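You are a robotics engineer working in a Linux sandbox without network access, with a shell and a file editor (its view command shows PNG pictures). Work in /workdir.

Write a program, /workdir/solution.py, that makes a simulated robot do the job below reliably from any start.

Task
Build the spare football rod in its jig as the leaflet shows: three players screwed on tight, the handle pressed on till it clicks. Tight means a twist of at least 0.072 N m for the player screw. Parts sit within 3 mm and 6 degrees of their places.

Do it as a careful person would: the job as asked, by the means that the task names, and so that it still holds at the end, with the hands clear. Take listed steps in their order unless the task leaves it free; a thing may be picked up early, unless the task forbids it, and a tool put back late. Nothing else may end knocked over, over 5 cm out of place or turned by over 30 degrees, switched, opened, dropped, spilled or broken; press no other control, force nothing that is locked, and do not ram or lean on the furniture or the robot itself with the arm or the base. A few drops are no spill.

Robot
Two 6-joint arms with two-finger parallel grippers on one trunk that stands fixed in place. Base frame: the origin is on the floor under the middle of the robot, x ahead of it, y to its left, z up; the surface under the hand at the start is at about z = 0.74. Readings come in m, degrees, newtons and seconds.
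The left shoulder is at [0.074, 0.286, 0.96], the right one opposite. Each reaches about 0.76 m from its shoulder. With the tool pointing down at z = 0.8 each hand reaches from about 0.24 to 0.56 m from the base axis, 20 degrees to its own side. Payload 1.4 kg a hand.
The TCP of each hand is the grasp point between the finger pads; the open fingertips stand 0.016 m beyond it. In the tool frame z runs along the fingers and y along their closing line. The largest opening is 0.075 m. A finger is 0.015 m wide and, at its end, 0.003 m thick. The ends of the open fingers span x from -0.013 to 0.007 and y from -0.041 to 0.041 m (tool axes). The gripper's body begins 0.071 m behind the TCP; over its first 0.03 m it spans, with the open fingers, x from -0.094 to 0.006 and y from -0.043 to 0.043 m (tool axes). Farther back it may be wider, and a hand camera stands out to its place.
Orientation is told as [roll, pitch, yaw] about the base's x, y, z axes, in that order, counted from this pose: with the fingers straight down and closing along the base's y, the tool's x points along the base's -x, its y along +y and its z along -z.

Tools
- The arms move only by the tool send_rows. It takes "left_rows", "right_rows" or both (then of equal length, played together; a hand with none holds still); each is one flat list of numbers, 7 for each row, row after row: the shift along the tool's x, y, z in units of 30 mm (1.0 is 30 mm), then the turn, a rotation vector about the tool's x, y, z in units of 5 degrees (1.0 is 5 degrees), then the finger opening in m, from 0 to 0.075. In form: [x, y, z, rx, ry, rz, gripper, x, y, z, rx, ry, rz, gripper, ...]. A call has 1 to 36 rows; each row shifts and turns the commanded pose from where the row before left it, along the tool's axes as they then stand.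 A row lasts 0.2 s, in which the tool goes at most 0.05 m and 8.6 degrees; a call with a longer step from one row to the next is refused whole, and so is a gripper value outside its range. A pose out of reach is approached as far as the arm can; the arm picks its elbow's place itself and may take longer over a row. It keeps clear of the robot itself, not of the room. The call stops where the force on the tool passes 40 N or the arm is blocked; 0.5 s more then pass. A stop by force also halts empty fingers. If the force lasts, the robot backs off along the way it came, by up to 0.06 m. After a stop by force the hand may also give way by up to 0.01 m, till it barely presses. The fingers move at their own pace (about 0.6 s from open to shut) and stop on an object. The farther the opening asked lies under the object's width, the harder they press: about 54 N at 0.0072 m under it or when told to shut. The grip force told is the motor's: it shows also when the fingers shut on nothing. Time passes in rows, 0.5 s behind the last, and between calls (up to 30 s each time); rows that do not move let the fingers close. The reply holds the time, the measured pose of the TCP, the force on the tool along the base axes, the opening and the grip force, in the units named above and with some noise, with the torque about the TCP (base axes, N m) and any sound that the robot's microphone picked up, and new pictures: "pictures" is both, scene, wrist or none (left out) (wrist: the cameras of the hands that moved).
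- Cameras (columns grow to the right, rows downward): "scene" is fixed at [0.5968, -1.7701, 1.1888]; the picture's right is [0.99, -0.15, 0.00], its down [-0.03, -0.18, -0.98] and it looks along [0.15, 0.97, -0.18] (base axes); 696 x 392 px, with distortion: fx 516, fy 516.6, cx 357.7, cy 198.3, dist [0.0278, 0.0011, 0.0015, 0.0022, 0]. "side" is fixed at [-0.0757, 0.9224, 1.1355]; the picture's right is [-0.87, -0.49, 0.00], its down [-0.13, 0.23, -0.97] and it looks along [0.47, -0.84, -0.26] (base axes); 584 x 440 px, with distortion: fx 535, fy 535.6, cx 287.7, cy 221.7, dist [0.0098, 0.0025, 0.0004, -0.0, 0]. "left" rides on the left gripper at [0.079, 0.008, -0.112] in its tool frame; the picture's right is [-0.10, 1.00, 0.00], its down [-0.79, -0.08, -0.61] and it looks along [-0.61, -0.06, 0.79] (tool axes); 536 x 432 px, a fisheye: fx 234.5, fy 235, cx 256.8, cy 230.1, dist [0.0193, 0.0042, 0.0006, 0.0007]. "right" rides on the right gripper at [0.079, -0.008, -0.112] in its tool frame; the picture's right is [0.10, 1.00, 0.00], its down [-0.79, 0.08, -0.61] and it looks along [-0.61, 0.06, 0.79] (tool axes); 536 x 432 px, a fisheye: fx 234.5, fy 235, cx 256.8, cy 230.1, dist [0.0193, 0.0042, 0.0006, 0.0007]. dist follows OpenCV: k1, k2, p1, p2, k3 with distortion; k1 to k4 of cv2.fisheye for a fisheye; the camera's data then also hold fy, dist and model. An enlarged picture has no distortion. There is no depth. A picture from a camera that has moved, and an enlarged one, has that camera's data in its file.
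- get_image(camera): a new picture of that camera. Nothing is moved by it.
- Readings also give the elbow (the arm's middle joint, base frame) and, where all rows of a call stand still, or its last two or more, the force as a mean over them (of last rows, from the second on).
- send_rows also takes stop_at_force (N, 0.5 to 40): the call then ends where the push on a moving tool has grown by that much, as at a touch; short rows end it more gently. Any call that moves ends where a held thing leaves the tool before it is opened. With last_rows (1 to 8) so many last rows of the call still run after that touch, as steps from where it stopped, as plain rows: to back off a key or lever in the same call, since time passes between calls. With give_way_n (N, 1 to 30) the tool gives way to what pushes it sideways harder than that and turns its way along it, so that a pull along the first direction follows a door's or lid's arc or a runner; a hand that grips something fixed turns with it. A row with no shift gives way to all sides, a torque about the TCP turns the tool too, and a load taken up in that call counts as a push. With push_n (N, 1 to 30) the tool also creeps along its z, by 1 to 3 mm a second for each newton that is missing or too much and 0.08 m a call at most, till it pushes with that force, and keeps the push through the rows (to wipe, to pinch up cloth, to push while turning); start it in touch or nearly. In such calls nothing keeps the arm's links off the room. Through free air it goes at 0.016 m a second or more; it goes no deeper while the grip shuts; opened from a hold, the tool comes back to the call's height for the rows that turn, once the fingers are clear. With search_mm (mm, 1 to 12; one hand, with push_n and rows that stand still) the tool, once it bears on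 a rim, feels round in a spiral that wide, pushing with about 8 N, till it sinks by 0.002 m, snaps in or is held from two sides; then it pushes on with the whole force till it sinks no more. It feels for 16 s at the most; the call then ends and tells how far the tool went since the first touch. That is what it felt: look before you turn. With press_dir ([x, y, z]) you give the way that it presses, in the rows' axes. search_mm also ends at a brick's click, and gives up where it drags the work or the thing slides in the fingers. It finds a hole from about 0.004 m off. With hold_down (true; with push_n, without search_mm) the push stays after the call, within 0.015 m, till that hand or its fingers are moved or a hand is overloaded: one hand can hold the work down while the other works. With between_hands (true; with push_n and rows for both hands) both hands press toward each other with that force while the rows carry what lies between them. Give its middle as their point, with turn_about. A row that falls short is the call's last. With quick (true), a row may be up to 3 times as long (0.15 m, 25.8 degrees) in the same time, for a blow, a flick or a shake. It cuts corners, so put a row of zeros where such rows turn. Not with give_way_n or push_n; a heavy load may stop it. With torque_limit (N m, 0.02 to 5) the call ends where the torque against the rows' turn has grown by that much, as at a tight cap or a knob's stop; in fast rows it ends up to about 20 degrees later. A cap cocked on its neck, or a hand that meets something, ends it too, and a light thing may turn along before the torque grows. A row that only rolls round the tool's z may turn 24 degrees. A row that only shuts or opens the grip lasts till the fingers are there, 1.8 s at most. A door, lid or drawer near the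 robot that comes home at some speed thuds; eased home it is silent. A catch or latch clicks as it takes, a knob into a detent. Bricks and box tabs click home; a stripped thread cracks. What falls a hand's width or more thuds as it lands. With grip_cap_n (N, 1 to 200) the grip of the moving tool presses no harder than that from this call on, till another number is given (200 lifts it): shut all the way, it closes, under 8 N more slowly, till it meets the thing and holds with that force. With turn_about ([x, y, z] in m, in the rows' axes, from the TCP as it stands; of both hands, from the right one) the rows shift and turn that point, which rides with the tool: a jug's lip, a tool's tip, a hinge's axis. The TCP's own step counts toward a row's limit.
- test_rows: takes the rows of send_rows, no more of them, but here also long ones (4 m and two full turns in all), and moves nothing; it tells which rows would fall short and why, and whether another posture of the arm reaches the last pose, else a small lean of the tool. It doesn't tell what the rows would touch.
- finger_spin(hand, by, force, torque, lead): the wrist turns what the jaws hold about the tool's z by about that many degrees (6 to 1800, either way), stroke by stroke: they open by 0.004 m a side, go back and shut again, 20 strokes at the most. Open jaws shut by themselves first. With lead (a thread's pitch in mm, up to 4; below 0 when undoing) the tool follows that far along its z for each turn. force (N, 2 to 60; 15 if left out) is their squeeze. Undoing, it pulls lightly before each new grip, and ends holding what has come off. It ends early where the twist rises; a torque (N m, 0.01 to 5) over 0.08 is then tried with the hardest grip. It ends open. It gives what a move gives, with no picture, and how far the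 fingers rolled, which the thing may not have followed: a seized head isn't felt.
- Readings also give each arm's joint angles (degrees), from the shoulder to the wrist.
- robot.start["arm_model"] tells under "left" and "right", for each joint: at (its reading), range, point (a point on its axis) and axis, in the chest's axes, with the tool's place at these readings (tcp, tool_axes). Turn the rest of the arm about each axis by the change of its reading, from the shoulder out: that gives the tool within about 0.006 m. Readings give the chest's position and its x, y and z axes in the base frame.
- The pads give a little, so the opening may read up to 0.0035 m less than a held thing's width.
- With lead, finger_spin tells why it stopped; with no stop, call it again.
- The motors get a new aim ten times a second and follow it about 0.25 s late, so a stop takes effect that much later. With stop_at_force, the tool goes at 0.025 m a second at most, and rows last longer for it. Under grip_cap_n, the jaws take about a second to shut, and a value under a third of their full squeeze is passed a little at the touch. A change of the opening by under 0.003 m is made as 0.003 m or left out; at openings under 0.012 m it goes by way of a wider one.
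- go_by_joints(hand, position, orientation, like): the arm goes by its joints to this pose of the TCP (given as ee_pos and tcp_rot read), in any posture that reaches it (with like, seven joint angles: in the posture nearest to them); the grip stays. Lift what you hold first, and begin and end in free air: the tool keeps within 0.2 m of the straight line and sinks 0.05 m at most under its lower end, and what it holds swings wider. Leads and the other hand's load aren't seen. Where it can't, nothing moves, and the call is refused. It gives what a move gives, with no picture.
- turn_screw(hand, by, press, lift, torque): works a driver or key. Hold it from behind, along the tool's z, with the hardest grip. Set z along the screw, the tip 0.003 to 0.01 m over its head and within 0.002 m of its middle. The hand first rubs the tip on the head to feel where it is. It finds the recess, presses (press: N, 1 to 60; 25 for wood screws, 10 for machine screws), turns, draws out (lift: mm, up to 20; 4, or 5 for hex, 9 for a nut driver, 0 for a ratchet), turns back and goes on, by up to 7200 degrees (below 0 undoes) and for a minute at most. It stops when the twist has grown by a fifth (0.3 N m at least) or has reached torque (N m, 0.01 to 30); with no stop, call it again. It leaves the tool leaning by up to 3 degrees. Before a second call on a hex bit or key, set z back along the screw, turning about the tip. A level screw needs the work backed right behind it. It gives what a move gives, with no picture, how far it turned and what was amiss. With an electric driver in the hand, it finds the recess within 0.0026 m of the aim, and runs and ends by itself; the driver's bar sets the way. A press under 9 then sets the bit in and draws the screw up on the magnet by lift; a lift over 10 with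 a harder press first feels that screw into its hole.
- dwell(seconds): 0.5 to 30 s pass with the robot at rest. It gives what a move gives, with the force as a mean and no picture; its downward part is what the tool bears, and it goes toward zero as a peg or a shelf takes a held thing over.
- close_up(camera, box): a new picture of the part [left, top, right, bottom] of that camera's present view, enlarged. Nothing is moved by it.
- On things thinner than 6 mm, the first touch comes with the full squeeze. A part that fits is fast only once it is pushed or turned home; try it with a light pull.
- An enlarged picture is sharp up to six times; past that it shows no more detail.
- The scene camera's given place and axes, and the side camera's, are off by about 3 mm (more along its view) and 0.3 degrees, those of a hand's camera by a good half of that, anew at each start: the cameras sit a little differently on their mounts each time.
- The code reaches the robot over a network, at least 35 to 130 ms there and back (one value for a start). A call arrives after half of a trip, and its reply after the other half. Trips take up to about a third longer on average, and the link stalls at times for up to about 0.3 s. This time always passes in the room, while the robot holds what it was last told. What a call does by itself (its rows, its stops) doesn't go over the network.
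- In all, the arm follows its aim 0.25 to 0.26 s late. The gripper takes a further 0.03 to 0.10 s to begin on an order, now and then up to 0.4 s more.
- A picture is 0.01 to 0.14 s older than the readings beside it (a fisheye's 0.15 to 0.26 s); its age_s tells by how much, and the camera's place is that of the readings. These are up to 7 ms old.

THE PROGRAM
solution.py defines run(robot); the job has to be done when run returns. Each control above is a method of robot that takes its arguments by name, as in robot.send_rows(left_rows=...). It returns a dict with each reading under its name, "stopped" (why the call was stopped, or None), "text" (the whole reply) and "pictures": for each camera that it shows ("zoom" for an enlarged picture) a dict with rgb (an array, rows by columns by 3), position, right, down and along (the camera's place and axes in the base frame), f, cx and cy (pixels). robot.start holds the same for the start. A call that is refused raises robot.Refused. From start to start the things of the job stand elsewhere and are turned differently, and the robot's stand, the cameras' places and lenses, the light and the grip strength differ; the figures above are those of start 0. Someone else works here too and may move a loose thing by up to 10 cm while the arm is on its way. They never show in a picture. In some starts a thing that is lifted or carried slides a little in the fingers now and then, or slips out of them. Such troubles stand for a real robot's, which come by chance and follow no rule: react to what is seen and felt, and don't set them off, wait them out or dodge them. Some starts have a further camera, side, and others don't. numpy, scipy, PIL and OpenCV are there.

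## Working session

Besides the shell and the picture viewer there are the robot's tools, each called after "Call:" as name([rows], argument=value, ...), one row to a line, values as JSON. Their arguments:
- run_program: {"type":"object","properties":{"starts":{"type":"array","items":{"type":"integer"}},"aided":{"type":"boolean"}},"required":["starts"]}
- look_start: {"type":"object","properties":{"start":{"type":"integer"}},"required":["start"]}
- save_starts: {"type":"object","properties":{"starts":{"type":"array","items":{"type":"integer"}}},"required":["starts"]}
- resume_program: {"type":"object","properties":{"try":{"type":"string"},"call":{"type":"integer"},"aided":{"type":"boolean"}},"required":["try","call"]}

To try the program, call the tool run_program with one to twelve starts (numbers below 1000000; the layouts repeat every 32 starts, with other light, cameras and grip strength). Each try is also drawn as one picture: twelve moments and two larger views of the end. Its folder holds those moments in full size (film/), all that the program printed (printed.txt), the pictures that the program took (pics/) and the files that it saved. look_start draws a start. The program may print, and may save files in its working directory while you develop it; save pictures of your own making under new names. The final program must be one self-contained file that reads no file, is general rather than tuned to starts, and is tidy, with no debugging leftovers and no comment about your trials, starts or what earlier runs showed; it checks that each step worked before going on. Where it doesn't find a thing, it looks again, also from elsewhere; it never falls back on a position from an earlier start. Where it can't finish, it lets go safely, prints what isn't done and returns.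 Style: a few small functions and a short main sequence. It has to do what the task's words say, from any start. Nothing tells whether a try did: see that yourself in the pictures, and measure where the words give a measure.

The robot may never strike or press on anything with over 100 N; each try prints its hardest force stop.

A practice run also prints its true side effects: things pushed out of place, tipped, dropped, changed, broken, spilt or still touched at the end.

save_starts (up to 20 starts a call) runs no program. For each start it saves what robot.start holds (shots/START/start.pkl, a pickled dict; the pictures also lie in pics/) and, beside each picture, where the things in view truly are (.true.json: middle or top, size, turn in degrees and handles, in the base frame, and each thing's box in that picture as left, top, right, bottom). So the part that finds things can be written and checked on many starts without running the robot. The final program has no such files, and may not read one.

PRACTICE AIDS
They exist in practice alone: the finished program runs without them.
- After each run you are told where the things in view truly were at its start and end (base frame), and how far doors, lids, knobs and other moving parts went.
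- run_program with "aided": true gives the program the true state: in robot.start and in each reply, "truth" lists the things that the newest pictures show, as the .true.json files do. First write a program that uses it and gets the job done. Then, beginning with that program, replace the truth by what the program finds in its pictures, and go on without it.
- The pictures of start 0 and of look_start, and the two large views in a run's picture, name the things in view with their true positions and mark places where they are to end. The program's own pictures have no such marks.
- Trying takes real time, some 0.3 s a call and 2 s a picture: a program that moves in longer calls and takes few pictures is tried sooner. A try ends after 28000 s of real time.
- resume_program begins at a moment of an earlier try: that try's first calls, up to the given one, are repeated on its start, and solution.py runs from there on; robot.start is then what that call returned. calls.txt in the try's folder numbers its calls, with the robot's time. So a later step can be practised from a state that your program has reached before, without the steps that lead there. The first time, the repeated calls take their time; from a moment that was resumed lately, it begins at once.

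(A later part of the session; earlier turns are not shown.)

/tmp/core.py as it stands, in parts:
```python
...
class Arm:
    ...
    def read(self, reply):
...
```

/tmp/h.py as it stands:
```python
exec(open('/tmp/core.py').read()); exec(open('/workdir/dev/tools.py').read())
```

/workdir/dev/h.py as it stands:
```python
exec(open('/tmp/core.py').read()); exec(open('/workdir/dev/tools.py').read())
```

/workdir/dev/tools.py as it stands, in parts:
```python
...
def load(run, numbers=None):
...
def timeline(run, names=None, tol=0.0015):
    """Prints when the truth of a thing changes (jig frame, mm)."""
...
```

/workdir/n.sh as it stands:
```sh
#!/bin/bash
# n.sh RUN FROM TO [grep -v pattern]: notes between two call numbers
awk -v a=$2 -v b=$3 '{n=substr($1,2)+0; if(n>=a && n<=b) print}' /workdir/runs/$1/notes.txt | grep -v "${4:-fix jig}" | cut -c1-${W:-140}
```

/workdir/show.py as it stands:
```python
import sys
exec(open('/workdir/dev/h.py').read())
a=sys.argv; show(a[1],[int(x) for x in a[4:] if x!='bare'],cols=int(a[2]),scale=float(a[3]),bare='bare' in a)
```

```bash
cd /workdir; cat > dev/mv_show.py <<'E'
import pickle,sys,numpy as np
np.set_printoptions(precision=1,suppress=True,linewidth=200)
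M=pickle.load(open(f'/workdir/runs/{sys.argv[1]}/moves.pkl','rb'))
for m in M:
    if int(sys.argv[2])<=m['n']<=int(sys.argv[3]):
        print(m['n'],m['hand'][0],len(m['aims']),'q',m['q'],'aim',m['aims'][-1],'tool',m['tool'][:3,3]*1000,'F',m['force'],'w %.1f'%(m['width']*1000))
E
python3 dev/mv_show.py 033_start0 432 441; python3 dev/mv_show.py 033_start0 467 484;  python3 dev/mv_show.py 033_start0 525 548; W=170 ./n.sh 033_start0 513 548
```

```text
432 r 3 q [-27.4  37.1 133.9  16.9  33.9  71.9] aim [-27.5  38.9 133.3  16.2  32.3  71.6] tool [-158.7 -334.9  -25.8] F [-0.7, -0.1, 6.0] w 7.7
434 r 3 q [-27.6  30.1 134.4  23.5  34.   71.8] aim [-27.4  29.6 134.5  23.8  33.4  71.8] tool [-160.4 -334.2    4.8] F [1.1, -1.1, -2.4] w 7.7
438 r 38 q [53.4 68.4 40.5 19.9 -6.8  3.2] aim [53.4 69.4 40.  19.3 -6.6  2.6] tool [-13.3 181.   57.1] F [-6.6, -6.8, 0.1] w 7.7
439 r 8 q [53.4 68.4 40.5 19.9 -6.8  3.2] aim [52.4 73.5 28.2 28.  -6.9  3.7] tool [-15.2 180.3  53.3] F [-6.6, -6.8, 0.1] w 7.7
441 r 3 q [53.2 67.7 36.  25.3 -6.8  3.2] aim [53.3 66.8 34.7 26.3 -6.6  3. ] tool [-15.4 179.8  78.4] F [5.0, 6.2, -0.5] w 7.7
467 r 3 q [ 71.3  65.2  68.1  49.  -36.7 -82.9] aim [ 71.   66.5  68.7  47.6 -36.  -83.5] tool [-152.4   46.8  -22.3] F [-1.8, -1.9, 4.4] w 7.6
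469 r 3 q [ 71.2  61.6  68.4  52.2 -36.8 -83. ] aim [ 71.1  60.7  68.6  53.  -36.3 -83.4] tool [-152.2   46.4    5.4] F [0.6, 4.5, -1.7] w 7.6
471 r 17 q [52.9 66.3 44.6 15.3 -7.2  3.6] aim [52.6 67.6 44.2 15.3 -6.8  3.8] tool [-10.3 181.3  61.3] F [-1.5, -0.5, 0.6] w 7.7
473 r 8 q [51.6 73.9 30.3 26.3 -3.2  6.3] aim [51.4 73.2 30.8 26.1 -3.5  5.7] tool [ -8.4 180.5  44.6] F [4.6, 6.4, 0.2] w 7.7
474 r 5 q [51.7 75.6 28.4 26.4 -3.1  6.2] aim [51.7 75.8 29.6 25.2 -3.5  5.7] tool [ -7.1 182.5  38.1] F [-3.3, -4.4, 0.7] w 7.7
475 r 5 q [52.  75.5 29.9 25.2 -3.5  6.1] aim [52.3 74.5 31.5 23.9 -3.7  5.8] tool [ -7.2 181.1  31.9] F [-1.4, -2.1, 0.5] w 7.7
476 r 3 q [52.  75.2 31.  23.7 -3.2  6. ] aim [52.3 74.5 31.5 23.9 -3.7  5.8] tool [ -6.4 183.5  32.5] F [1.7, 2.4, 0.4] w 20.7
476 r 6 q [52.  75.2 31.  23.7 -3.2  6. ] aim [51.2 75.7 24.1 30.6 -2.7  5.4] tool [ -6.4 183.5  32.5] F [1.7, 2.4, 0.4] w 20.7
477 r 3 q [52.  75.2 30.9 23.7 -3.2  6. ] aim [52.3 74.5 31.5 23.9 -3.7  5.8] tool [ -6.4 183.5  32.6] F [1.1, 1.5, -0.3] w 20.7
477 r 6 q [52.  75.2 30.9 23.7 -3.2  6. ] aim [51.2 75.7 24.1 30.6 -2.7  5.4] tool [ -6.4 183.5  32.6] F [1.1, 1.5, -0.3] w 20.7
478 r 3 q [52.  75.2 30.9 23.7 -3.3  6.1] aim [52.3 74.5 31.5 23.9 -3.7  5.8] tool [ -6.5 183.6  32.6] F [2.6, 2.0, -0.8] w 20.7
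478 r 6 q [52.  75.2 30.9 23.7 -3.3  6.1] aim [51.2 75.8 24.  30.7 -2.7  5.4] tool [ -6.5 183.6  32.6] F [2.6, 2.0, -0.8] w 20.7
479 r 3 q [52.  75.2 30.9 23.7 -3.3  6.1] aim [52.3 74.5 31.5 23.9 -3.7  5.8] tool [ -6.5 183.6  32.6] F [2.2, 3.0, 0.0] w 20.7
479 r 6 q [52.  75.2 30.9 23.7 -3.3  6.1] aim [51.2 75.8 24.  30.7 -2.7  5.4] tool [ -6.5 183.6  32.6] F [2.2, 3.0, 0.0] w 20.7
483 r 42 q [-55.1   0.1 105.2  75.    0.    0.3] aim [-55.4   0.8 105.5  74.7   0.4   0.6] tool [-297.  -517.9  194.5] F [-0.5, 0.4, 2.6] w 20.7
526 r 22 q [ 42.3  34.  125.8  24.  -35.4 -82.2] aim [ 42.   34.7 125.3  23.8 -35.6 -82.5] tool [-128.8 -250.9    1. ] F [-1.0, 0.0, 0.9] w 24.6
527 r 3 q [ 42.2  34.1 125.8  24.  -35.4 -82.2] aim [ 42.   34.7 125.3  23.8 -35.6 -82.5] tool [-129.1 -251.2    0.3] F [-1.3, -0.6, 0.9] w 20.7
529 r 8 q [ 42.2  36.5 126.2  20.6 -36.  -82.1] aim [ 42.   37.5 125.9  20.6 -36.7 -82.5] tool [-127.8 -251.5  -11.4] F [-0.1, -0.6, 1.3] w 20.7
531 r 8 q [ 42.7  39.8 126.   19.  -37.2 -82. ] aim [ 42.   41.7 125.7  16.6 -36.5 -82.5] tool [-130.  -253.6  -24.3] F [-5.6, 0.7, 7.6] w 20.4
532 r 8 q [ 42.3  40.2 125.1  19.2 -37.3 -81.9] aim [ 41.5  41.9 124.9  17.2 -36.3 -82.4] tool [-126.9 -251.5  -24.4] F [-5.1, 0.2, 7.7] w 20.4
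533 r 3 q [ 42.   40.4 125.2  17.6 -38.  -82.3] aim [ 41.5  41.9 124.9  17.2 -36.3 -82.4] tool [-122.6 -251.3  -24.5] F [-2.6, 0.9, 4.8] w 7.7
535 r 3 q [ 42.1  34.6 125.6  23.2 -38.1 -82.2] aim [ 41.9  33.7 125.8  23.8 -37.6 -82.2] tool [-123.7 -252.4    4.2] F [-0.2, 1.7, -3.1] w 7.7
537 r 36 q [52.8 68.9 38.5 20.2 -7.3  3.6] aim [52.6 69.3 38.8 19.3 -6.7  3.9] tool [ -4.  179.4  62.1] F [1.4, 2.0, 0.9] w 7.8
538 r 8 q [52.8 68.9 38.5 20.2 -7.3  3.6] aim [52.6 82.1 13.1 37.3 -7.5  2.8] tool [ -7.4 181.7  60.5] F [1.4, 2.0, 0.9] w 7.8
542 r 40 q [-55.2   0.3 105.2  75.2   0.    0.4] aim [-55.4   0.8 104.5  74.7  -0.4   0.6] tool [-297.3 -518.5  194.5] F [0.1, 2.2, -0.1] w 7.7
544 l 23 q [-9.  43.9 54.  73.3 -1.3 -1. ] aim [-9.1 43.9 54.6 72.6 -1.1 -1. ] tool [  6.2 187.7 149.2] F [-0.3, 0.3, 1.1] w 46.1
546 l 3 q [-9.  43.9 54.  73.3 -1.3 -1. ] aim [-9.1 43.9 54.6 72.6 -1.1 -1. ] tool [  5.8 186.9 150. ] F [-2.6, 0.0, -0.1] w 46.1
548 l 23 q [ 55.1  -0.5 105.1  75.3   0.4   0.2] aim [ 55.4  -0.8 105.5  75.3   0.4   0.6] tool [-308.5  450.   196.5] F [1.3, 1.7, 1.5] w 46.1
[524] v113 near screw 0.87 (-128.4 -250.6 -39.2 | 0.0 4.4 -56.0) moved [ 0.1 -6.9  0.  -0.3  0.   4. ]
[524] v113 refine sblock 1.00 (-60.6 -329.4 -24.6 | -0.1 0.1 0.2) moved [ 0.2  0.4 -0.1 -0.   0.   0.3]
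[524] PLAN 0.0 right screw (-128.4 -250.6 -39.2 | 0.0 4.4 -56.0) grip (-1.7 0.0 11.7 | 0.0 39.3 180.0) 0.021 to (0.0 190.0 45.0 | 135.0 90.0 0.0) True
[528] v114 near screw 0.94 (-126.4 -252.6 -39.2 | 0.0 4.4 -56.0) moved [2.8 0.5 0.2 0.  0.  0. ]
[530] v115 near screw 0.94 (-126.9 -252.6 -39.2 | 0.0 4.4 -56.0) moved [-0.3 -0.4 -0.   0.   0.   0. ]
[532] grip off [ 1.7 -0.6 -2.6 -0.3  1.3 -0.5] q [ 42.  40. 125.  19. -37. -82.]
[533] width 0.0077
[538] v116 refine screw 0.70 (3.9 188.1 61.7 | -163.0 85.6 61.5) moved [-1.3 -0.7 -0.2 -0.   4.3 -1.3]
[538] v116 refine front 0.68 (-0.1 189.5 0.4 | -0.1 0.0 -0.2) moved [-0.1 -0.5  0.4 -0.1  0.  -0.2]
[538] tip [ 1.9  3.  14.8] hold (-7.3 0.7 9.1 | 178.7 -45.0 1.9)
[538] TROUBLE setting the left screw a pose is out of reach
[538] TROUBLE freeing the hands no clear way was found
[538] TROUBLE freeing the hands no clear way was found
[538] TROUBLE freeing the hands no clear way was found
[538] STEP 410 setting the left screw clock 839.2 899.1
[545] TROUBLE setting the left screw no clear way was found
[548] TROUBLE freeing the hands no clear way was found
[548] TROUBLE freeing the hands no clear way was found
[548] TROUBLE freeing the hands no clear way was found
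[548] STEP 510 setting the left screw clock 924.1 911.8
```

```bash
cd /workdir; W=170 ./n.sh 033_start1 195 283 | head -30; grep -A22 "STEP 2 " runs/033_start1/notes.txt | grep "^\[[0-9]*\]    "; echo; W=170 ./n.sh 033_start5 215 308 | head -40;  grep -A22 "STEP 2 " runs/033_start5/notes.txt | grep "^\[[0-9]*\]    "
```

```text
[196] v55 refine back 0.82 (0.6 0.1 -0.7 | 0.4 -0.5 0.2) moved [ 0.5 -0.1 -0.3  0.2 -0.5  0.1]
[196] seen 3 [ 0.3  0.3 -0.8  0.4 -0.4  0.2] astray 0.6
[200] v56 refine back 0.77 (0.7 0.3 -1.2 | 0.5 -0.2 0.2) moved [ 0.7  0.3 -1.2  0.5 -0.2  0.2]
[200] END [ 0.7  0.3 -1.2  0.5 -0.2  0.2] astray 0.7
[200] STEP 5 making way for the rod clock 325.3 184.1
[207] v57 refine handle 0.96 (32.4 -372.8 -27.7 | -0.0 0.2 108.8) moved [ 1.   0.8  0.8 -0.   0.2  0.8]
[207] v57 refine sblock 0.99 (-60.2 -331.8 -22.8 | -0.0 -0.4 -0.1) moved [-0.4 -1.9  0.3 -0.   0.1 -0.1]
[207] v57 refine tblock 1.00 (54.2 -480.7 28.0 | -0.3 0.0 0.1) moved [ 1.3  5.7  1.5  0.3 -0.1  0.3]
[210] v58 refine handle 0.94 (32.8 -370.8 -26.5 | -0.3 -0.2 108.7) moved [ 1.7 -1.   1.2 -0.3 -0.4 -0.1]
[210] TROUBLE making way for the rod no arm can look there
[213] STEP 105 making way for the rod clock 331.6 347.2
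[216] v59 refine handle 1.00 (32.8 -372.2 -28.4 | 0.0 -0.1 109.1) moved [-1.3  0.4 -1.9  0.3  0.1  0.4]
[216] v59 refine sblock 0.99 (-59.7 -331.7 -22.8 | -0.0 -0.3 0.2) moved [ 0.4  0.1 -0.1 -0.   0.1  0.3]
[216] v59 refine tblock 1.00 (55.3 -479.7 27.7 | -0.3 0.0 0.4) moved [ 1.1  0.9 -0.3 -0.   0.   0.3]
[219] v60 refine handle 0.95 (33.0 -370.5 -26.5 | -0.3 -0.2 108.8) moved [ 1.6 -0.7  1.9 -0.3 -0.1 -0.4]
[219] TROUBLE making way for the rod no arm can look there
[222] STEP 205 making way for the rod clock 331.6 354.6
[225] v61 refine handle 0.96 (32.4 -372.5 -28.6 | -0.1 -0.2 109.1) moved [-1.7  1.2 -2.1  0.2  0.   0.3]
[225] v61 refine sblock 0.99 (-60.1 -332.0 -22.9 | -0.1 -0.2 0.2) moved [-0.3 -0.3 -0.  -0.   0.1  0.1]
[225] v61 refine tblock 1.00 (54.9 -480.1 27.4 | -0.3 0.0 0.5) moved [-0.4 -0.3 -0.3 -0.   0.   0. ]
[228] v62 refine handle 0.97 (32.7 -370.4 -26.5 | -0.2 -0.2 108.8) moved [ 1.9 -1.   2.1 -0.1 -0.  -0.3]
[228] TROUBLE making way for the rod no arm can look there
[231] STEP 305 making way for the rod clock 331.6 361.8
[234] v63 refine handle 0.99 (32.7 -372.4 -28.4 | 0.0 -0.1 109.1) moved [-1.9  0.7 -1.8  0.3  0.1  0.3]
[234] v63 refine sblock 0.99 (-59.9 -331.9 -22.9 | -0.1 -0.1 0.3) moved [ 0.2  0.1 -0.  -0.   0.1  0. ]
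[234] v63 refine tblock 1.00 (55.2 -480.0 27.6 | -0.3 0.0 0.5) moved [ 0.3  0.1  0.2  0.  -0.  -0. ]
[237] v64 refine handle 0.95 (32.8 -370.6 -26.9 | -0.3 -0.2 108.8) moved [ 1.7 -0.7  1.5 -0.3 -0.1 -0.3]
[237] TROUBLE making way for the rod no arm can look there
[240] STEP 405 making way for the rod clock 331.6 369.2
[243] v65 refine handle 0.96 (32.8 -372.1 -28.9 | 0.1 -0.1 109.1) moved [-1.4  0.5 -2.   0.4  0.1  0.4]
[92]    jig (0.0 0.0 0.0 | 0.0 0.0 0.0)
[92]    back (-154.0 69.0 -30.0 | 0.0 0.0 -64.0)
[92]    back (-127.0 -90.0 -30.0 | 0.0 0.0 -48.0)
[92]    back (-148.0 214.5 -30.0 | 0.0 0.0 -112.0)
[92]    front (-113.5 -240.0 -44.0 | 0.0 0.0 -88.0)
[92]    front (-143.5 -465.0 -44.0 | 0.0 0.0 -88.0)
[92]    front (-196.0 -229.5 -44.0 | 0.0 0.0 -104.0)
[92]    handle (33.5 -373.5 -28.5 | 0.0 0.0 108.0)
[92]    driver (-71.5 352.5 -29.0 | 0.0 0.0 0.0)
[92]    rrod (132.5 133.5 -22.0 | 0.0 0.0 95.0)
[92]    leaflet (212.0 0.0 -44.0 | 0.0 0.0 -1.0)
[92]    tblock (52.9 -486.4 26.6 | -0.5 0.1 -0.2)
[92]    sblock (-59.8 -329.9 -23.1 | 0.0 -0.4 0.0)
[92]    screw (107.1 -279.5 -39.2 | 0.0 4.3 -116.0)
[92]    screw (-183.6 -298.2 -39.2 | 0.0 4.3 -80.0)
[92]    screw (85.6 -221.6 -39.2 | 0.0 4.3 104.0)

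[216] v59 near screw 0.79 (1.9 -255.4 -39.2 | 0.0 4.3 -172.0) moved [ 1.9 -4.   0.1 -0.9 -0.  12. ]
[218] v60 near screw 0.73 (1.7 -253.9 -39.2 | 0.0 4.3 -168.0) moved [-0.  -1.5 -0.  -0.3  0.   4. ]
[221] grip off [ 0.6 -0.8 -0.   0.   0.5  0.4] q [ 30.  66.  54.  55.  23. -74.]
[222] width 0.03
[234] v61 refine handle 0.97 (15.4 -362.4 -29.0 | 0.3 -0.1 81.8) moved [ 2.3 -1.1 -0.5  0.3 -0.1  0.8]
[234] v61 refine sblock 0.93 (-59.1 -329.9 -23.6 | 0.1 -0.1 0.1) moved [ 0.8  0.3 -0.1  0.1  0.  -0. ]
[234] v61 refine tblock 0.97 (55.2 -479.2 25.8 | 0.2 0.0 0.0) moved [-0.1  0.4 -0.5  0.1 -0.  -0.1]
[237] v62 refine handle 1.00 (14.9 -363.1 -27.6 | 0.2 -0.4 82.1) moved [-0.8  0.4  1.4 -0.1 -0.3  0.3]
[237] TROUBLE making way for the rod no arm can look there
[240] STEP 105 making way for the rod clock 332.7 378.1
[243] v63 refine handle 0.97 (15.5 -362.4 -28.6 | 0.3 -0.1 81.9) moved [ 0.8 -0.6 -1.   0.1  0.3 -0.2]
[243] v63 refine sblock 0.91 (-59.0 -329.8 -23.5 | 0.1 -0.1 0.1) moved [ 0.1  0.1  0.   0.  -0.   0. ]
[243] v63 refine tblock 0.97 (55.7 -479.3 25.6 | 0.2 -0.0 0.2) moved [ 0.5 -0.1 -0.2 -0.  -0.   0.1]
[246] v64 refine handle 1.00 (14.8 -363.2 -27.3 | 0.1 -0.3 82.1) moved [-0.9  0.6  1.2 -0.2 -0.2  0.2]
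[246] TROUBLE making way for the rod no arm can look there
[249] STEP 205 making way for the rod clock 332.7 386.0
[252] v65 refine handle 0.96 (15.3 -362.4 -28.4 | 0.3 0.1 81.8) moved [ 0.8 -0.4 -1.1  0.2  0.4 -0.3]
[252] v65 refine sblock 0.96 (-59.2 -329.8 -23.5 | 0.1 -0.1 0.1) moved [-0.1  0.   0.   0.   0.  -0. ]
[252] v65 refine tblock 0.94 (55.5 -479.3 25.7 | 0.2 0.0 0.1) moved [-0.2 -0.   0.  -0.   0.  -0.1]
[255] v66 refine handle 1.00 (14.8 -363.3 -27.0 | 0.1 -0.1 82.1) moved [-1.   0.4  1.4 -0.2 -0.2  0.3]
[255] TROUBLE making way for the rod no arm can look there
[258] STEP 305 making way for the rod clock 332.7 393.9
[261] v67 refine handle 0.97 (15.4 -362.5 -28.1 | 0.3 0.1 81.9) moved [ 0.9 -0.4 -1.2  0.1  0.2 -0.2]
[261] v67 refine sblock 1.00 (-59.1 -329.8 -23.5 | 0.1 -0.1 0.1) moved [ 0.1 -0.   0.  -0.  -0.   0. ]
[261] v67 refine tblock 0.97 (55.7 -479.3 25.7 | 0.2 0.0 0.1) moved [ 0.2 -0.   0.1 -0.   0.   0. ]
[264] v68 refine handle 1.00 (14.8 -363.2 -27.3 | 0.1 -0.2 82.0) moved [-0.8  0.5  0.8 -0.1 -0.3  0.1]
[264] TROUBLE making way for the rod no arm can look there
[267] STEP 405 making way for the rod clock 332.7 401.5
[270] v69 refine handle 0.96 (15.2 -362.5 -28.2 | 0.2 0.0 81.8) moved [ 0.8 -0.4 -0.9  0.1  0.2 -0.2]
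[270] v69 refine sblock 0.92 (-59.3 -330.0 -23.4 | 0.1 -0.1 0.1) moved [-0.2 -0.1  0.1  0.1 -0.  -0.1]
[270] v69 refine tblock 0.96 (55.4 -479.5 25.8 | 0.2 -0.0 0.1) moved [-0.4 -0.2  0.1  0.  -0.   0.1]
[273] v70 refine handle 1.00 (14.8 -363.3 -27.3 | 0.1 -0.2 82.0) moved [-0.8  0.3  1.  -0.1 -0.2  0.2]
[273] TROUBLE making way for the rod no arm can look there
[276] STEP 505 making way for the rod clock 332.7 409.5
[279] v71 refine handle 0.97 (15.3 -362.6 -28.4 | 0.3 -0.2 81.9) moved [ 0.8 -0.5 -1.1  0.2 -0.  -0.1]
[279] v71 refine sblock 0.95 (-59.2 -330.1 -23.4 | 0.2 -0.1 0.1) moved [ 0.1 -0.2  0.   0.1 -0.   0. ]
[279] v71 refine tblock 0.95 (55.5 -479.4 25.7 | 0.2 -0.0 0.1) moved [ 0.1  0.  -0.1  0.  -0.  -0. ]
[282] v72 refine handle 1.00 (14.9 -363.2 -27.4 | 0.1 -0.4 82.2) moved [-0.7  0.3  1.  -0.2 -0.2  0.2]
[282] TROUBLE making way for the rod no arm can look there
[285] STEP 605 making way for the rod clock 332.7 417.3
[91]    jig (0.0 0.0 0.0 | 0.0 0.0 0.0)
[91]    back (-157.0 27.0 -30.0 | 0.0 0.0 -112.0)
[91]    back (-127.0 190.5 -30.0 | 0.0 0.0 56.0)
[91]    back (-152.5 328.5 -30.0 | 0.0 0.0 -112.0)
[91]    front (-158.5 -88.5 -44.0 | 0.0 0.0 88.0)
[91]    front (-148.0 -244.5 -44.0 | 0.0 0.0 112.0)
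[91]    front (128.0 -372.0 -44.0 | 0.0 0.0 168.0)
[91]    handle (14.0 -364.5 -28.5 | 0.0 0.0 81.0)
[91]    driver (-41.5 405.0 -29.0 | 0.0 0.0 -12.0)
[91]    rrod (125.0 46.5 -22.0 | 0.0 0.0 95.5)
[91]    leaflet (209.0 3.0 -44.0 | 0.0 0.0 10.0)
[91]    tblock (55.3 -479.6 26.3 | 0.1 0.0 0.2)
[91]    sblock (-59.7 -330.1 -23.4 | 0.1 -0.1 0.2)
[91]    screw (3.5 -259.5 -39.2 | 0.0 4.3 176.0)
[91]    screw (-157.0 -450.1 -39.2 | -0.0 4.4 48.0)
[91]    screw (-65.9 -424.3 -39.2 | -0.0 4.3 108.0)
```

```bash
cd /workdir; W=170 ./n.sh 033_start4 190 264 | head -40; grep -A22 "STEP 2 " runs/033_start4/notes.txt | grep "^\[[0-9]*\]    "
```

```text
[190] v55 refine handle 1.00 (58.6 -325.4 -27.9 | -0.1 -0.5 116.0) moved [ 0.3 -0.5  1.1 -0.2 -0.3 -0.1]
[193] v56 refine handle 0.98 (57.4 -327.7 -27.7 | 0.6 -0.4 115.8) moved [-1.6  2.1  0.1  0.7  0.1 -0.2]
[196] v57 refine handle 0.96 (58.2 -325.0 -27.9 | -0.3 -0.5 116.2) moved [ 2.2 -1.9 -0.1 -1.  -0.1  0.4]
[196] bore 0.9203015136718755
[196] PLAN 5.0 right handle (58.2 -325.0 -27.9 | -0.3 -0.5 116.2) grip (13.5 -0.0 8.1 | 0.0 -20.0 180.0) 0.047 to (60.0 -320.0 -28.5 | 0.0 0.0 90.0) False
[200] v58 refine handle 0.97 (57.8 -325.6 -29.0 | 0.3 -0.3 116.4) moved [-0.4  0.7 -1.1  0.6  0.2  0.2]
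[202] v59 refine handle 0.91 (58.2 -326.0 -29.5 | 0.3 -0.2 116.1) moved [-0.5 -0.1 -0.5  0.1  0.1 -0.3]
[209] grip off [-0.3 -0.1 -0.5  0.1 -0.6  0. ] q [ 12.  58.  68.  48. -21.  75.]
[210] width 0.031
[218] STEP 6 the rod clock 318.2 367.7
[221] v60 refine rrod 0.72 (152.3 67.4 -24.4 | 0.0 -0.3 89.9) moved [ 1.4 -1.8 -2.4  0.  -0.3  0.4]
[221] PLAN 2.0 left rrod (152.3 67.4 -24.4 | 0.0 -0.3 89.9) grip (-36.0 4.0 6.9 | 30.0 0.0 180.0) 0.024 to (0.0 -6.0 0.0 | 0.0 0.0 90.0) True
[229] v61 refine rrod 0.59 (155.3 67.1 -24.4 | 0.6 -3.9 90.8) moved [-0.3 -3.  -0.   0.6 -3.6  1. ]
[231] v62 refine rrod 0.50 (155.9 70.4 -24.2 | 0.5 -5.6 91.5) moved [ 3.4 -0.6 -0.  -0.1 -1.7  0.7]
[231] v62 near rrod 0.23 (155.6 53.6 -22.0 | 0.0 0.0 90.8) moved [-13.3  -0.    3.3  -0.6   3.9  -0. ]
[231] TROUBLE the rod it is not where it was
[234] STEP 106 the rod clock 396.6 382.2
[241] v63 refine rrod 0.41 (152.1 66.9 -22.1 | 0.4 -3.4 94.6) moved [0.1 3.2 2.3 0.  0.5 3.8]
[241] TROUBLE the rod the rod is not where it was
[242] STEP 206 the rod clock 403.0 414.0
[244] v64 refine rrod 0.43 (152.8 69.5 -21.6 | 0.4 -3.4 94.4) moved [ 2.7  2.6  2.6 -0.   0.5  3.5]
[244] TROUBLE the rod the rod is not where it was
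[245] STEP 306 the rod clock 403.0 416.8
[247] v65 refine rrod 0.41 (152.8 69.6 -21.2 | 0.4 -3.3 94.5) moved [ 2.7  2.5  3.  -0.   0.6  3.7]
[247] TROUBLE the rod the rod is not where it was
[248] STEP 406 the rod clock 403.0 419.6
[250] v66 refine rrod 0.41 (152.5 69.8 -21.2 | 0.4 -3.3 94.4) moved [3.  2.8 3.  0.  0.5 3.6]
[250] TROUBLE the rod the rod is not where it was
[251] STEP 506 the rod clock 403.0 422.4
[253] v67 refine rrod 0.42 (152.7 69.0 -21.5 | 0.4 -3.4 94.5) moved [2.1 2.6 2.8 0.  0.5 3.6]
[253] TROUBLE the rod the rod is not where it was
[254] STEP 606 the rod clock 403.0 425.2
[256] v68 refine rrod 0.42 (151.8 68.5 -21.8 | 0.4 -3.4 94.5) moved [1.7 3.6 2.5 0.  0.5 3.6]
[256] TROUBLE the rod the rod is not where it was
[257] STEP 706 the rod clock 403.0 428.0
[259] v69 refine rrod 0.41 (152.1 68.6 -21.7 | 0.4 -3.4 94.4) moved [1.8 3.3 2.6 0.  0.5 3.5]
[259] TROUBLE the rod the rod is not where it was
[93]    jig (0.0 0.0 0.0 | 0.0 0.0 0.0)
[93]    back (-188.5 225.0 -30.0 | 0.0 0.0 112.0)
[93]    back (-127.0 37.5 -30.0 | 0.0 0.0 -24.0)
[93]    back (-169.0 382.5 -30.0 | 0.0 0.0 112.0)
[93]    front (-164.5 -259.5 -44.0 | 0.0 0.0 -88.0)
[93]    front (-115.0 -81.0 -44.0 | 0.0 0.0 -16.0)
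[93]    front (-61.0 -477.0 -44.0 | 0.0 0.0 -56.0)
[93]    handle (57.5 -327.0 -28.5 | 0.0 0.0 117.0)
[93]    driver (-46.0 394.5 -29.0 | 0.0 0.0 -12.0)
[93]    rrod (150.5 66.0 -22.0 | 0.0 0.0 89.5)
[93]    leaflet (218.0 0.0 -44.0 | 0.0 0.0 -5.0)
[93]    tblock (52.8 -485.3 25.7 | -0.4 0.4 -0.2)
[93]    sblock (-61.2 -333.0 -24.0 | -0.0 0.0 -0.2)
[93]    screw (73.5 -157.4 -39.2 | 0.0 4.4 -48.0)
[93]    screw (124.9 -326.7 -39.2 | 0.0 4.3 -80.0)
[93]    screw (56.0 -426.6 -39.2 | 0.0 4.4 140.0)
```

```bash
cd /workdir; python3 show.py 033_start4 3 0.8 60 61 62
```

```text
(no output)
```

View /tmp/a.png

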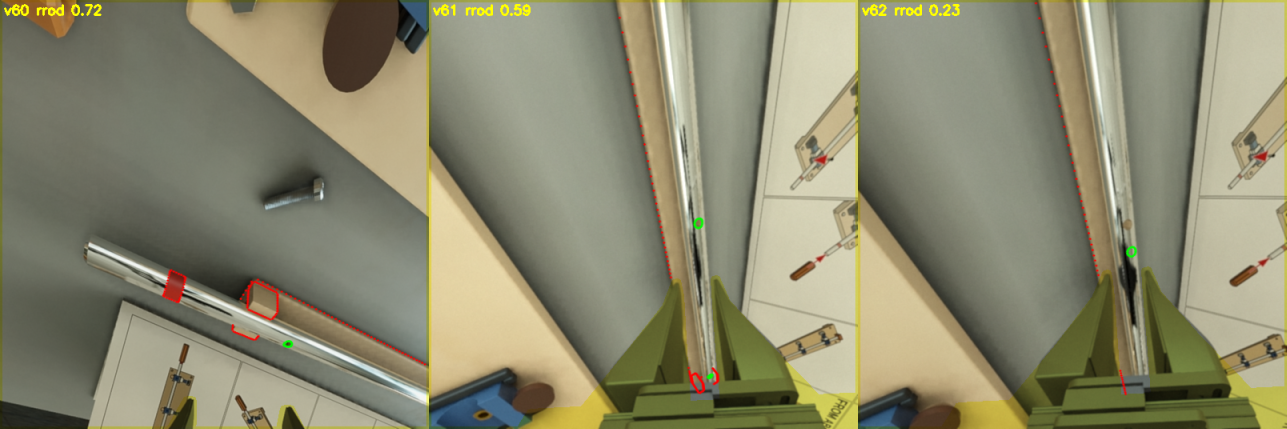

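```bash
cd /workdir; grep -E "STEP|TROUBLE" runs/033_start10/notes.txt | sed -n 11,40p; W=170 ./n.sh 033_start10 440 584 "fix jig\|block" | head -70
```

```text
[350] STEP 10 setting the left screw clock 545.9 513.6
[408] STEP 11 setting the right screw clock 637.8 592.5
[413] TROUBLE setting the right screw no grip was found for it
[414] STEP 111 setting the right screw clock 643.1 651.5
[416] TROUBLE setting the right screw no grip was found for it
[417] STEP 211 setting the right screw clock 643.1 654.9
[419] TROUBLE setting the right screw no grip was found for it
[420] STEP 311 setting the right screw clock 643.1 658.4
[423] TROUBLE setting the right screw no grip was found for it
[424] STEP 411 setting the right screw clock 643.1 662.9
[426] TROUBLE setting the right screw no grip was found for it
[427] STEP 511 setting the right screw clock 643.1 665.9
[429] TROUBLE setting the right screw no grip was found for it
[430] STEP 611 setting the right screw clock 643.1 669.0
[560] TROUBLE setting the right screw no screw stands in the hole
[561] STEP 711 setting the right screw clock 751.9 868.7
[576] TROUBLE setting the right screw the fingers did not shut on it
[479] v119 near screw 0.89 (-42.8 -413.1 -39.2 | 0.0 4.3 168.0) moved [-1.1  2.8 -0.1  0.   0.   0. ]
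[482] v120 near screw 0.60 (77.1 -204.2 -39.2 | 0.0 4.3 -108.0) moved [-2.3  4.1 -0.2  0.3  0.  -4. ]
[485] v121 near screw 0.87 (-42.3 -410.1 -39.2 | 0.0 4.3 168.0) moved [ 0.1 -3.   0.   0.   0.   0. ]
[485] PLAN 9.2 right screw (-42.3 -410.1 -39.2 | 0.0 4.3 168.0) grip (14.6 0.0 12.3 | -4.3 0.0 90.0) 0.047 to (-122.5 -367.0 -39.2 | 0.0 4.3 -60.0) False
[489] v122 near screw 0.86 (-42.6 -411.1 -39.2 | 0.0 4.3 164.0) moved [ 0.   1.   0.   0.3  0.  -4. ]
[491] v123 near screw 0.86 (-43.1 -411.6 -39.2 | 0.0 4.3 164.0) moved [0.3 0.6 0.  0.  0.  0. ]
[492] grip off [-0.5 -0.6  2.2  0.   0.  -0. ] q [-9. 43. 98. 34.  2. 98.]
[493] width 0.0299
[505] v124 near screw 0.89 (-123.9 -368.6 -39.2 | 0.0 4.4 -56.0) moved [ 0.7 -2.   0.  -0.3  0.   4. ]
[505] PLAN 0.0 right screw (-123.9 -368.6 -39.2 | 0.0 4.4 -56.0) grip (-1.7 0.0 11.7 | 0.0 39.3 180.0) 0.021 to (0.0 -190.0 45.0 | -135.0 90.0 0.0) True
[509] v125 near screw 0.90 (-122.4 -364.1 -39.2 | 0.0 4.4 -56.0) moved [-2.9  3.8 -0.2  0.   0.   0. ]
[511] v126 near screw 0.92 (-121.9 -363.6 -39.2 | 0.0 4.4 -56.0) moved [-0.1  0.7 -0.   0.   0.   0. ]
[513] grip off [-0.6  0.2 -0.7 -0.2  0.6 -0.3] q [ 26.  38. 129.   3. -34. -99.]
[514] width 0.0078
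[519] v127 refine screw 0.88 (-0.6 -190.1 58.4 | -157.3 79.9 -22.3) moved [ 0.9 -0.2 -0.4  0.   9.5 -3.8]
[519] v127 refine front 0.85 (0.2 -190.0 0.1 | 0.1 0.0 0.1) moved [0.2 0.  0.1 0.1 0.  0.1]
[519] tip [ 4.9 -1.8 13.3] hold (-5.1 0.2 11.3 | 175.9 -49.3 5.8)
[520] peck 0 [-0.2  1.3  4.2  0.6 -0.2 -0.1] miss [-0.1  0.8  0.7]
[521] v128 refine screw 0.80 (-0.2 -189.0 48.9 | -103.2 89.0 31.7) moved [ 0.3  0.   0.1  0.   0.5 -0.4]
[521] v128 refine front 0.80 (0.2 -190.1 -0.1 | 0.2 0.1 0.1) moved [ 0.2 -0.1 -0.1  0.2  0.1  0.1]
[521] tip [-0.1  0.9  4.7] hold (-4.8 0.2 11.5 | 175.5 -49.8 6.5)
[522] peck 1 [ 3.1  0.2 -0.9 -0.2 -0.9 -0. ] miss [1.1 0.9 2.4]
[523] v129 refine screw 0.81 (2.8 -189.9 44.1 | 78.2 89.0 -146.9) moved [-0.2  0.1 -0.   0.  -1.   1.5]
[523] v129 refine front 0.81 (0.6 -190.2 0.0 | 0.1 0.1 -0.0) moved [ 0.6 -0.2  0.   0.1  0.1 -0. ]
[523] tip [0.4 0.8 0. ] hold (-4.9 0.1 11.3 | 177.3 -48.9 4.1)
[525] peck 2 [ 3.9 -3.4 -1.2 -1.1 -1.4 -0.3] miss [ 2.3 -0.2  3.2]
[526] v130 refine screw 0.91 (5.1 -194.0 44.1 | 121.9 87.2 -103.5) moved [-1.  -0.2 -0.1  0.  -0.3  2.6]
[526] v130 refine front 0.78 (0.8 -190.2 0.2 | 0.1 -0.0 -0.2) moved [ 0.8 -0.2  0.2  0.1 -0.  -0.2]
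[526] tip [ 2.1 -3.3  0. ] hold (-5.6 0.2 10.6 | -179.8 -48.7 0.2)
[528] peck 3 [-0.9  1.4 -0.8  0.  -0.6 -0. ] miss [2.1 0.3 3.8]
[529] v131 refine screw 0.89 (1.7 -190.7 43.2 | 158.8 89.3 -66.3) moved [-0.  -0.  -0.1 -0.   0.3  0.7]
[529] v131 refine front 0.79 (0.8 -190.0 -0.2 | 0.0 0.1 -0.0) moved [ 0.8 -0.  -0.2  0.   0.1 -0. ]
[529] tip [-0.9  1.   0. ] hold (-5.7 0.2 10.6 | -178.9 -48.9 -0.9)
[531] peck 4 [ 0.5 -0.8 -1.2 -0.3 -0.5 -0.1] miss [2.2 0.1 4.1]
[532] v132 refine screw 0.96 (3.5 -192.4 42.8 | 97.7 89.1 -127.4) moved [-0.5 -0.3 -0.1 -0.  -0.5  1. ]
[532] v132 refine front 0.80 (0.9 -189.7 -0.0 | -0.0 -0.0 -0.0) moved [ 0.9  0.3 -0.  -0.  -0.  -0. ]
[532] tip [-1.  -0.2  0. ] hold (-6.0 0.5 10.3 | -177.9 -48.4 -2.4)
[534] peck 5 [-0.3 -0.8 -0.4 -0.1 -0.4  0.1] miss [ 2.2 -0.1  4.5]
[535] v133 refine screw 0.92 (3.8 -193.4 42.9 | 7.6 90.0 142.7) moved [-0.2 -0.  -0.  -0.  -0.4  0.2]
[535] v133 refine front 0.77 (0.9 -189.5 0.2 | -0.1 -0.0 -0.1) moved [ 0.9  0.5  0.2 -0.1 -0.  -0.1]
[535] tip [-1.5  0.1  0. ] hold (-6.2 0.6 10.1 | -177.6 -48.0 -2.7)
[537] peck 6 [-1.7  0.6 -0.5  0.3 -0.1  0.1] miss [ 1.6 -0.   4.8]
[538] v134 refine screw 0.98 (3.6 -192.6 42.0 | -38.3 89.4 96.9) moved [ 0.1 -0.2  0.  -0.  -0.3 -0.1]
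[538] v134 refine front 0.82 (0.4 -189.7 -0.2 | -0.1 0.1 0.5) moved [ 0.4  0.3 -0.2 -0.1  0.1  0.5]
[538] tip [-0.7  1.3  0. ] hold (-6.1 0.8 10.2 | -177.7 -47.7 -2.6)
[540] peck 7 [ 2.3 -0.4 -1.1  0.2 -1.1  0. ] miss [2.2 0.1 4.8]
[541] v135 refine screw 1.00 (6.1 -194.5 41.6 | -100.0 88.5 35.1) moved [-0.5  0.5 -0.   0.  -0.3 -0.6]
[541] v135 refine front 0.79 (1.0 -189.4 0.1 | 0.0 -0.1 0.2) moved [ 1.   0.6  0.1  0.  -0.1  0.2]
[541] tip [ 5.6 -5.  -3.5] hold (-6.5 0.3 9.9 | -178.3 -47.4 -1.7)
[543] peck 8 [-2.2  0.8 -3.2  0.1  0.1  0.1] miss [1.4 0.2 4.2]
[544] sway 0 [ 0.9 -0.2 -6.4 -0.5 -0.8  0.5]
[545] sway 3 [ 0.5  0.5 -6.4 -0.4 -0.4 -0.2]
[546] sway -3 [ 1.4  0.  -5.3 -0.1 -1.2  0. ]
[547] sway 6 [ 0.3  2.8 -6.4 -0.3 -0.4 -0.2]
[548] sway -6 [ 1.4  0.4 -5.7  0.7 -1.3  0.3]
[549] sway 9 [-0.1  7.5 -7.1  0.4 -0.4 -0.1]
[550] sway -9 [ 2.3 -1.  -5.9  1.2 -1.4  0.3]
[552] v136 refine screw 0.89 (1.3 -192.7 49.9 | -75.5 87.4 59.8) moved [-0.4  0.3 -0.  -0.  -0.7 -1.2]
[552] v136 refine front 0.82 (0.8 -191.8 0.2 | 0.2 0.0 -1.4) moved [ 0.8 -1.8  0.2  0.2  0.  -1.4]
[552] tip [ 6.1 -3.3  0. ] hold (-6.8 -0.0 9.6 | -179.7 -46.6 0.1)
[554] peck 9 [-0.9  0.6 -5.4  0.2  0.2  0.1] miss [1.  0.4 3.1]
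[555] sway 0 [ -1.4  -0.5 -13.7   0.3   0.2   0.2]
[556] deep [  0.7   1.  -17.4   0.6  -0.3  -0.2]
[560] v137 refine front 0.82 (0.8 -192.5 0.1 | 0.2 -0.1 -0.9) moved [ 0.8 -2.5  0.1  0.2 -0.1 -0.9]
[560] v137 refine screw 0.26 (0.8 -192.6 21.4 | 39.7 89.7 38.8) moved [ 0.8 -2.6  0.8  0.9 -0.2  0.2]
[560] v137 refine screw 0.28 (0.8 -192.6 21.4 | 42.8 89.7 41.9) moved [ 0.8 -2.6  0.8  0.9 -0.2  0.2]
[560] v137 refine screw 0.05 (0.7 -192.6 34.3 | 58.5 89.7 57.6) moved [-12.1  -2.6   0.7   0.9  -0.2   0.3]
[560] v137 refine screw 0.00 (0.8 -192.6 17.3 | 62.8 89.8 61.9) moved [ 4.9 -2.6  0.8  0.9 -0.1  0.2]
[560] END gap None
[560] TROUBLE setting the right screw no screw stands in the hole
```

```bash
cd /workdir; python3 show.py 033_start10 4 0.62 127 129 130 132 134 135 136 137 bare;  W=170 ./n.sh 033_start10 408 416 "fix jig\|block"; grep -A22 "STEP 2 " runs/033_start10/notes.txt | grep "^\[[0-9]*\]    screw"; python3 - <<'E'
exec(open('/workdir/dev/h.py').read())
timeline('033_start10',['player screw','front'])
E
```

```text
[408] v98 refine front 0.83 (-0.2 189.3 0.2 | 0.3 0.1 -0.1) moved [-0.2 -0.7  0.2  0.3  0.1 -0.1]
[408] v98 refine screw 0.65 (0.3 189.5 22.3 | 58.5 89.7 58.3) moved [-0.1 -0.5  0.3  0.1 -0.1  0.2]
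[408] END gap 0.004091576817451972
[408] STEP 11 setting the right screw clock 637.8 592.5
[413] v99 near screw 0.56 (76.1 -204.7 -39.2 | 0.0 4.3 -108.0) moved [ 0.8 -0.8  0.1  0.   0.   0. ]
[413] TROUBLE setting the right screw no grip was found for it
[414] STEP 111 setting the right screw clock 643.1 651.5
[416] v100 near screw 0.59 (76.6 -203.7 -39.2 | 0.0 4.3 -108.0) moved [-1.1  0.2 -0.1  0.   0.   0. ]
[416] TROUBLE setting the right screw no grip was found for it
[89]    screw (-202.6 -280.4 -39.2 | 0.0 4.4 68.0)
[89]    screw (77.1 -204.2 -39.2 | 0.0 4.3 -108.0)
[89]    screw (198.0 -269.0 -39.2 | 0.0 4.3 -92.0)
v0 [1] player front half [-162. -127.  -37.] -143.0 {'tilt': 0, 'foot_top_z': [0.74, 0.754]}
v0 [1] player front half [-140. -305.  -37.] -6.0 {'tilt': 0, 'foot_top_z': [0.74, 0.754]}
v0 [1] player front half [ -77. -469.  -37.] 116.0 {'tilt': 0, 'foot_top_z': [0.74, 0.754]}
v0 [1] player screw [  72. -220.  -41.] -178.0 {'tilt': 85, 'foot_top_z': [0.736, 0.75]}
v0 [1] player screw [ -57. -406.  -41.] -121.0 {'tilt': 85, 'foot_top_z': [0.736, 0.75]}
v0 [1] player screw [-195. -267.  -41.] 140.0 {'tilt': 85, 'foot_top_z': [0.736, 0.75]}
v67 [257] player front half [-18. 192.  44.] -89.0 {'tilt': 2, 'foot_top_z': [0.819, 0.837]}
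v68 [259] player front half [-23. 191.  19.] -91.0 {'tilt': 0, 'foot_top_z': [0.796, 0.811]}
v69 [261] player front half [-21. 191.  11.] -90.0 {'tilt': 1, 'foot_top_z': [0.787, 0.802]}
v70 [265] player front half [-20. 191.   7.] -90.0 {'tilt': 0, 'foot_top_z': [0.784, 0.798]}
v74 [289] player front half [ -21. -191.   35.] -90.0 {'tilt': 0, 'foot_top_z': [0.812, 0.826]}
v75 [291] player front half [ -21. -191.   17.] -90.0 {'tilt': 0, 'foot_top_z': [0.794, 0.808]}
v76 [293] player front half [ -20. -190.    7.] -90.0 {'tilt': 0, 'foot_top_z': [0.784, 0.798]}
v81 [324] player front half [-150. -187.  -37.] -150.0 {'tilt': 0, 'foot_top_z': [0.74, 0.754]}
v84 [342] player front half [-19.  -0.  39.] -90.0 {'tilt': 1, 'foot_top_z': [0.814, 0.831]}
v85 [344] player front half [-22.   2.  13.] -90.0 {'tilt': 0, 'foot_top_z': [0.79, 0.805]}
v86 [346] player front half [-19.  -0.   7.] -90.0 {'tilt': 1, 'foot_top_z': [0.784, 0.798]}
v91 [375] player screw [-138. -144.  -41.] 100.0 {'tilt': 85, 'foot_top_z': [0.736, 0.75]}
v94 [394] player screw [ -5. 188.  40.] 133.0 {'tilt': 7, 'foot_top_z': [0.808, 0.84]}
v95 [396] player screw [  0. 190.  31.] 133.0 {'tilt': 2, 'foot_top_z': [0.8, 0.831]}
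v96 [398] player screw [  3. 192.  29.] 133.0 {'tilt': 4, 'foot_top_z': [0.798, 0.829]}
v98 [408] player screw [  0. 190.   7.] 132.0 {'tilt': 0, 'foot_top_z': [0.775, 0.806]}
v124 [505] player screw [-115. -379.  -41.] 13.0 {'tilt': 85, 'foot_top_z': [0.736, 0.75]}
v127 [519] player screw [   1. -190.   43.] 151.0 {'tilt': 5, 'foot_top_z': [0.811, 0.843]}
v128 [521] player screw [  -1. -188.   35.] 151.0 {'tilt': 9, 'foot_top_z': [0.803, 0.835]}
v129 [523] player screw [   1. -189.   29.] 151.0 {'tilt': 11, 'foot_top_z': [0.797, 0.83]}
v130 [526] player screw [   2. -192.   29.] 151.0 {'tilt': 22, 'foot_top_z': [0.797, 0.829]}
v131 [529] player screw [  -2. -187.   29.] 153.0 {'tilt': 24, 'foot_top_z': [0.796, 0.829]}
v132 [532] player screw [  -1. -189.   28.] 154.0 {'tilt': 30, 'foot_top_z': [0.796, 0.828]}
v135 [541] player screw [   1. -190.   27.] 158.0 {'tilt': 37, 'foot_top_z': [0.795, 0.827]}
v136 [552] player screw [  -6. -185.   35.] 162.0 {'tilt': 48, 'foot_top_z': [0.804, 0.834]}
v137 [560] player front half [ -19. -192.    7.] -91.0 {'tilt': 0, 'foot_top_z': [0.784, 0.798]}
v137 [560] player screw [ -10. -165.    1.] 139.0 {'tilt': 13, 'foot_top_z': [0.769, 0.802]}
```

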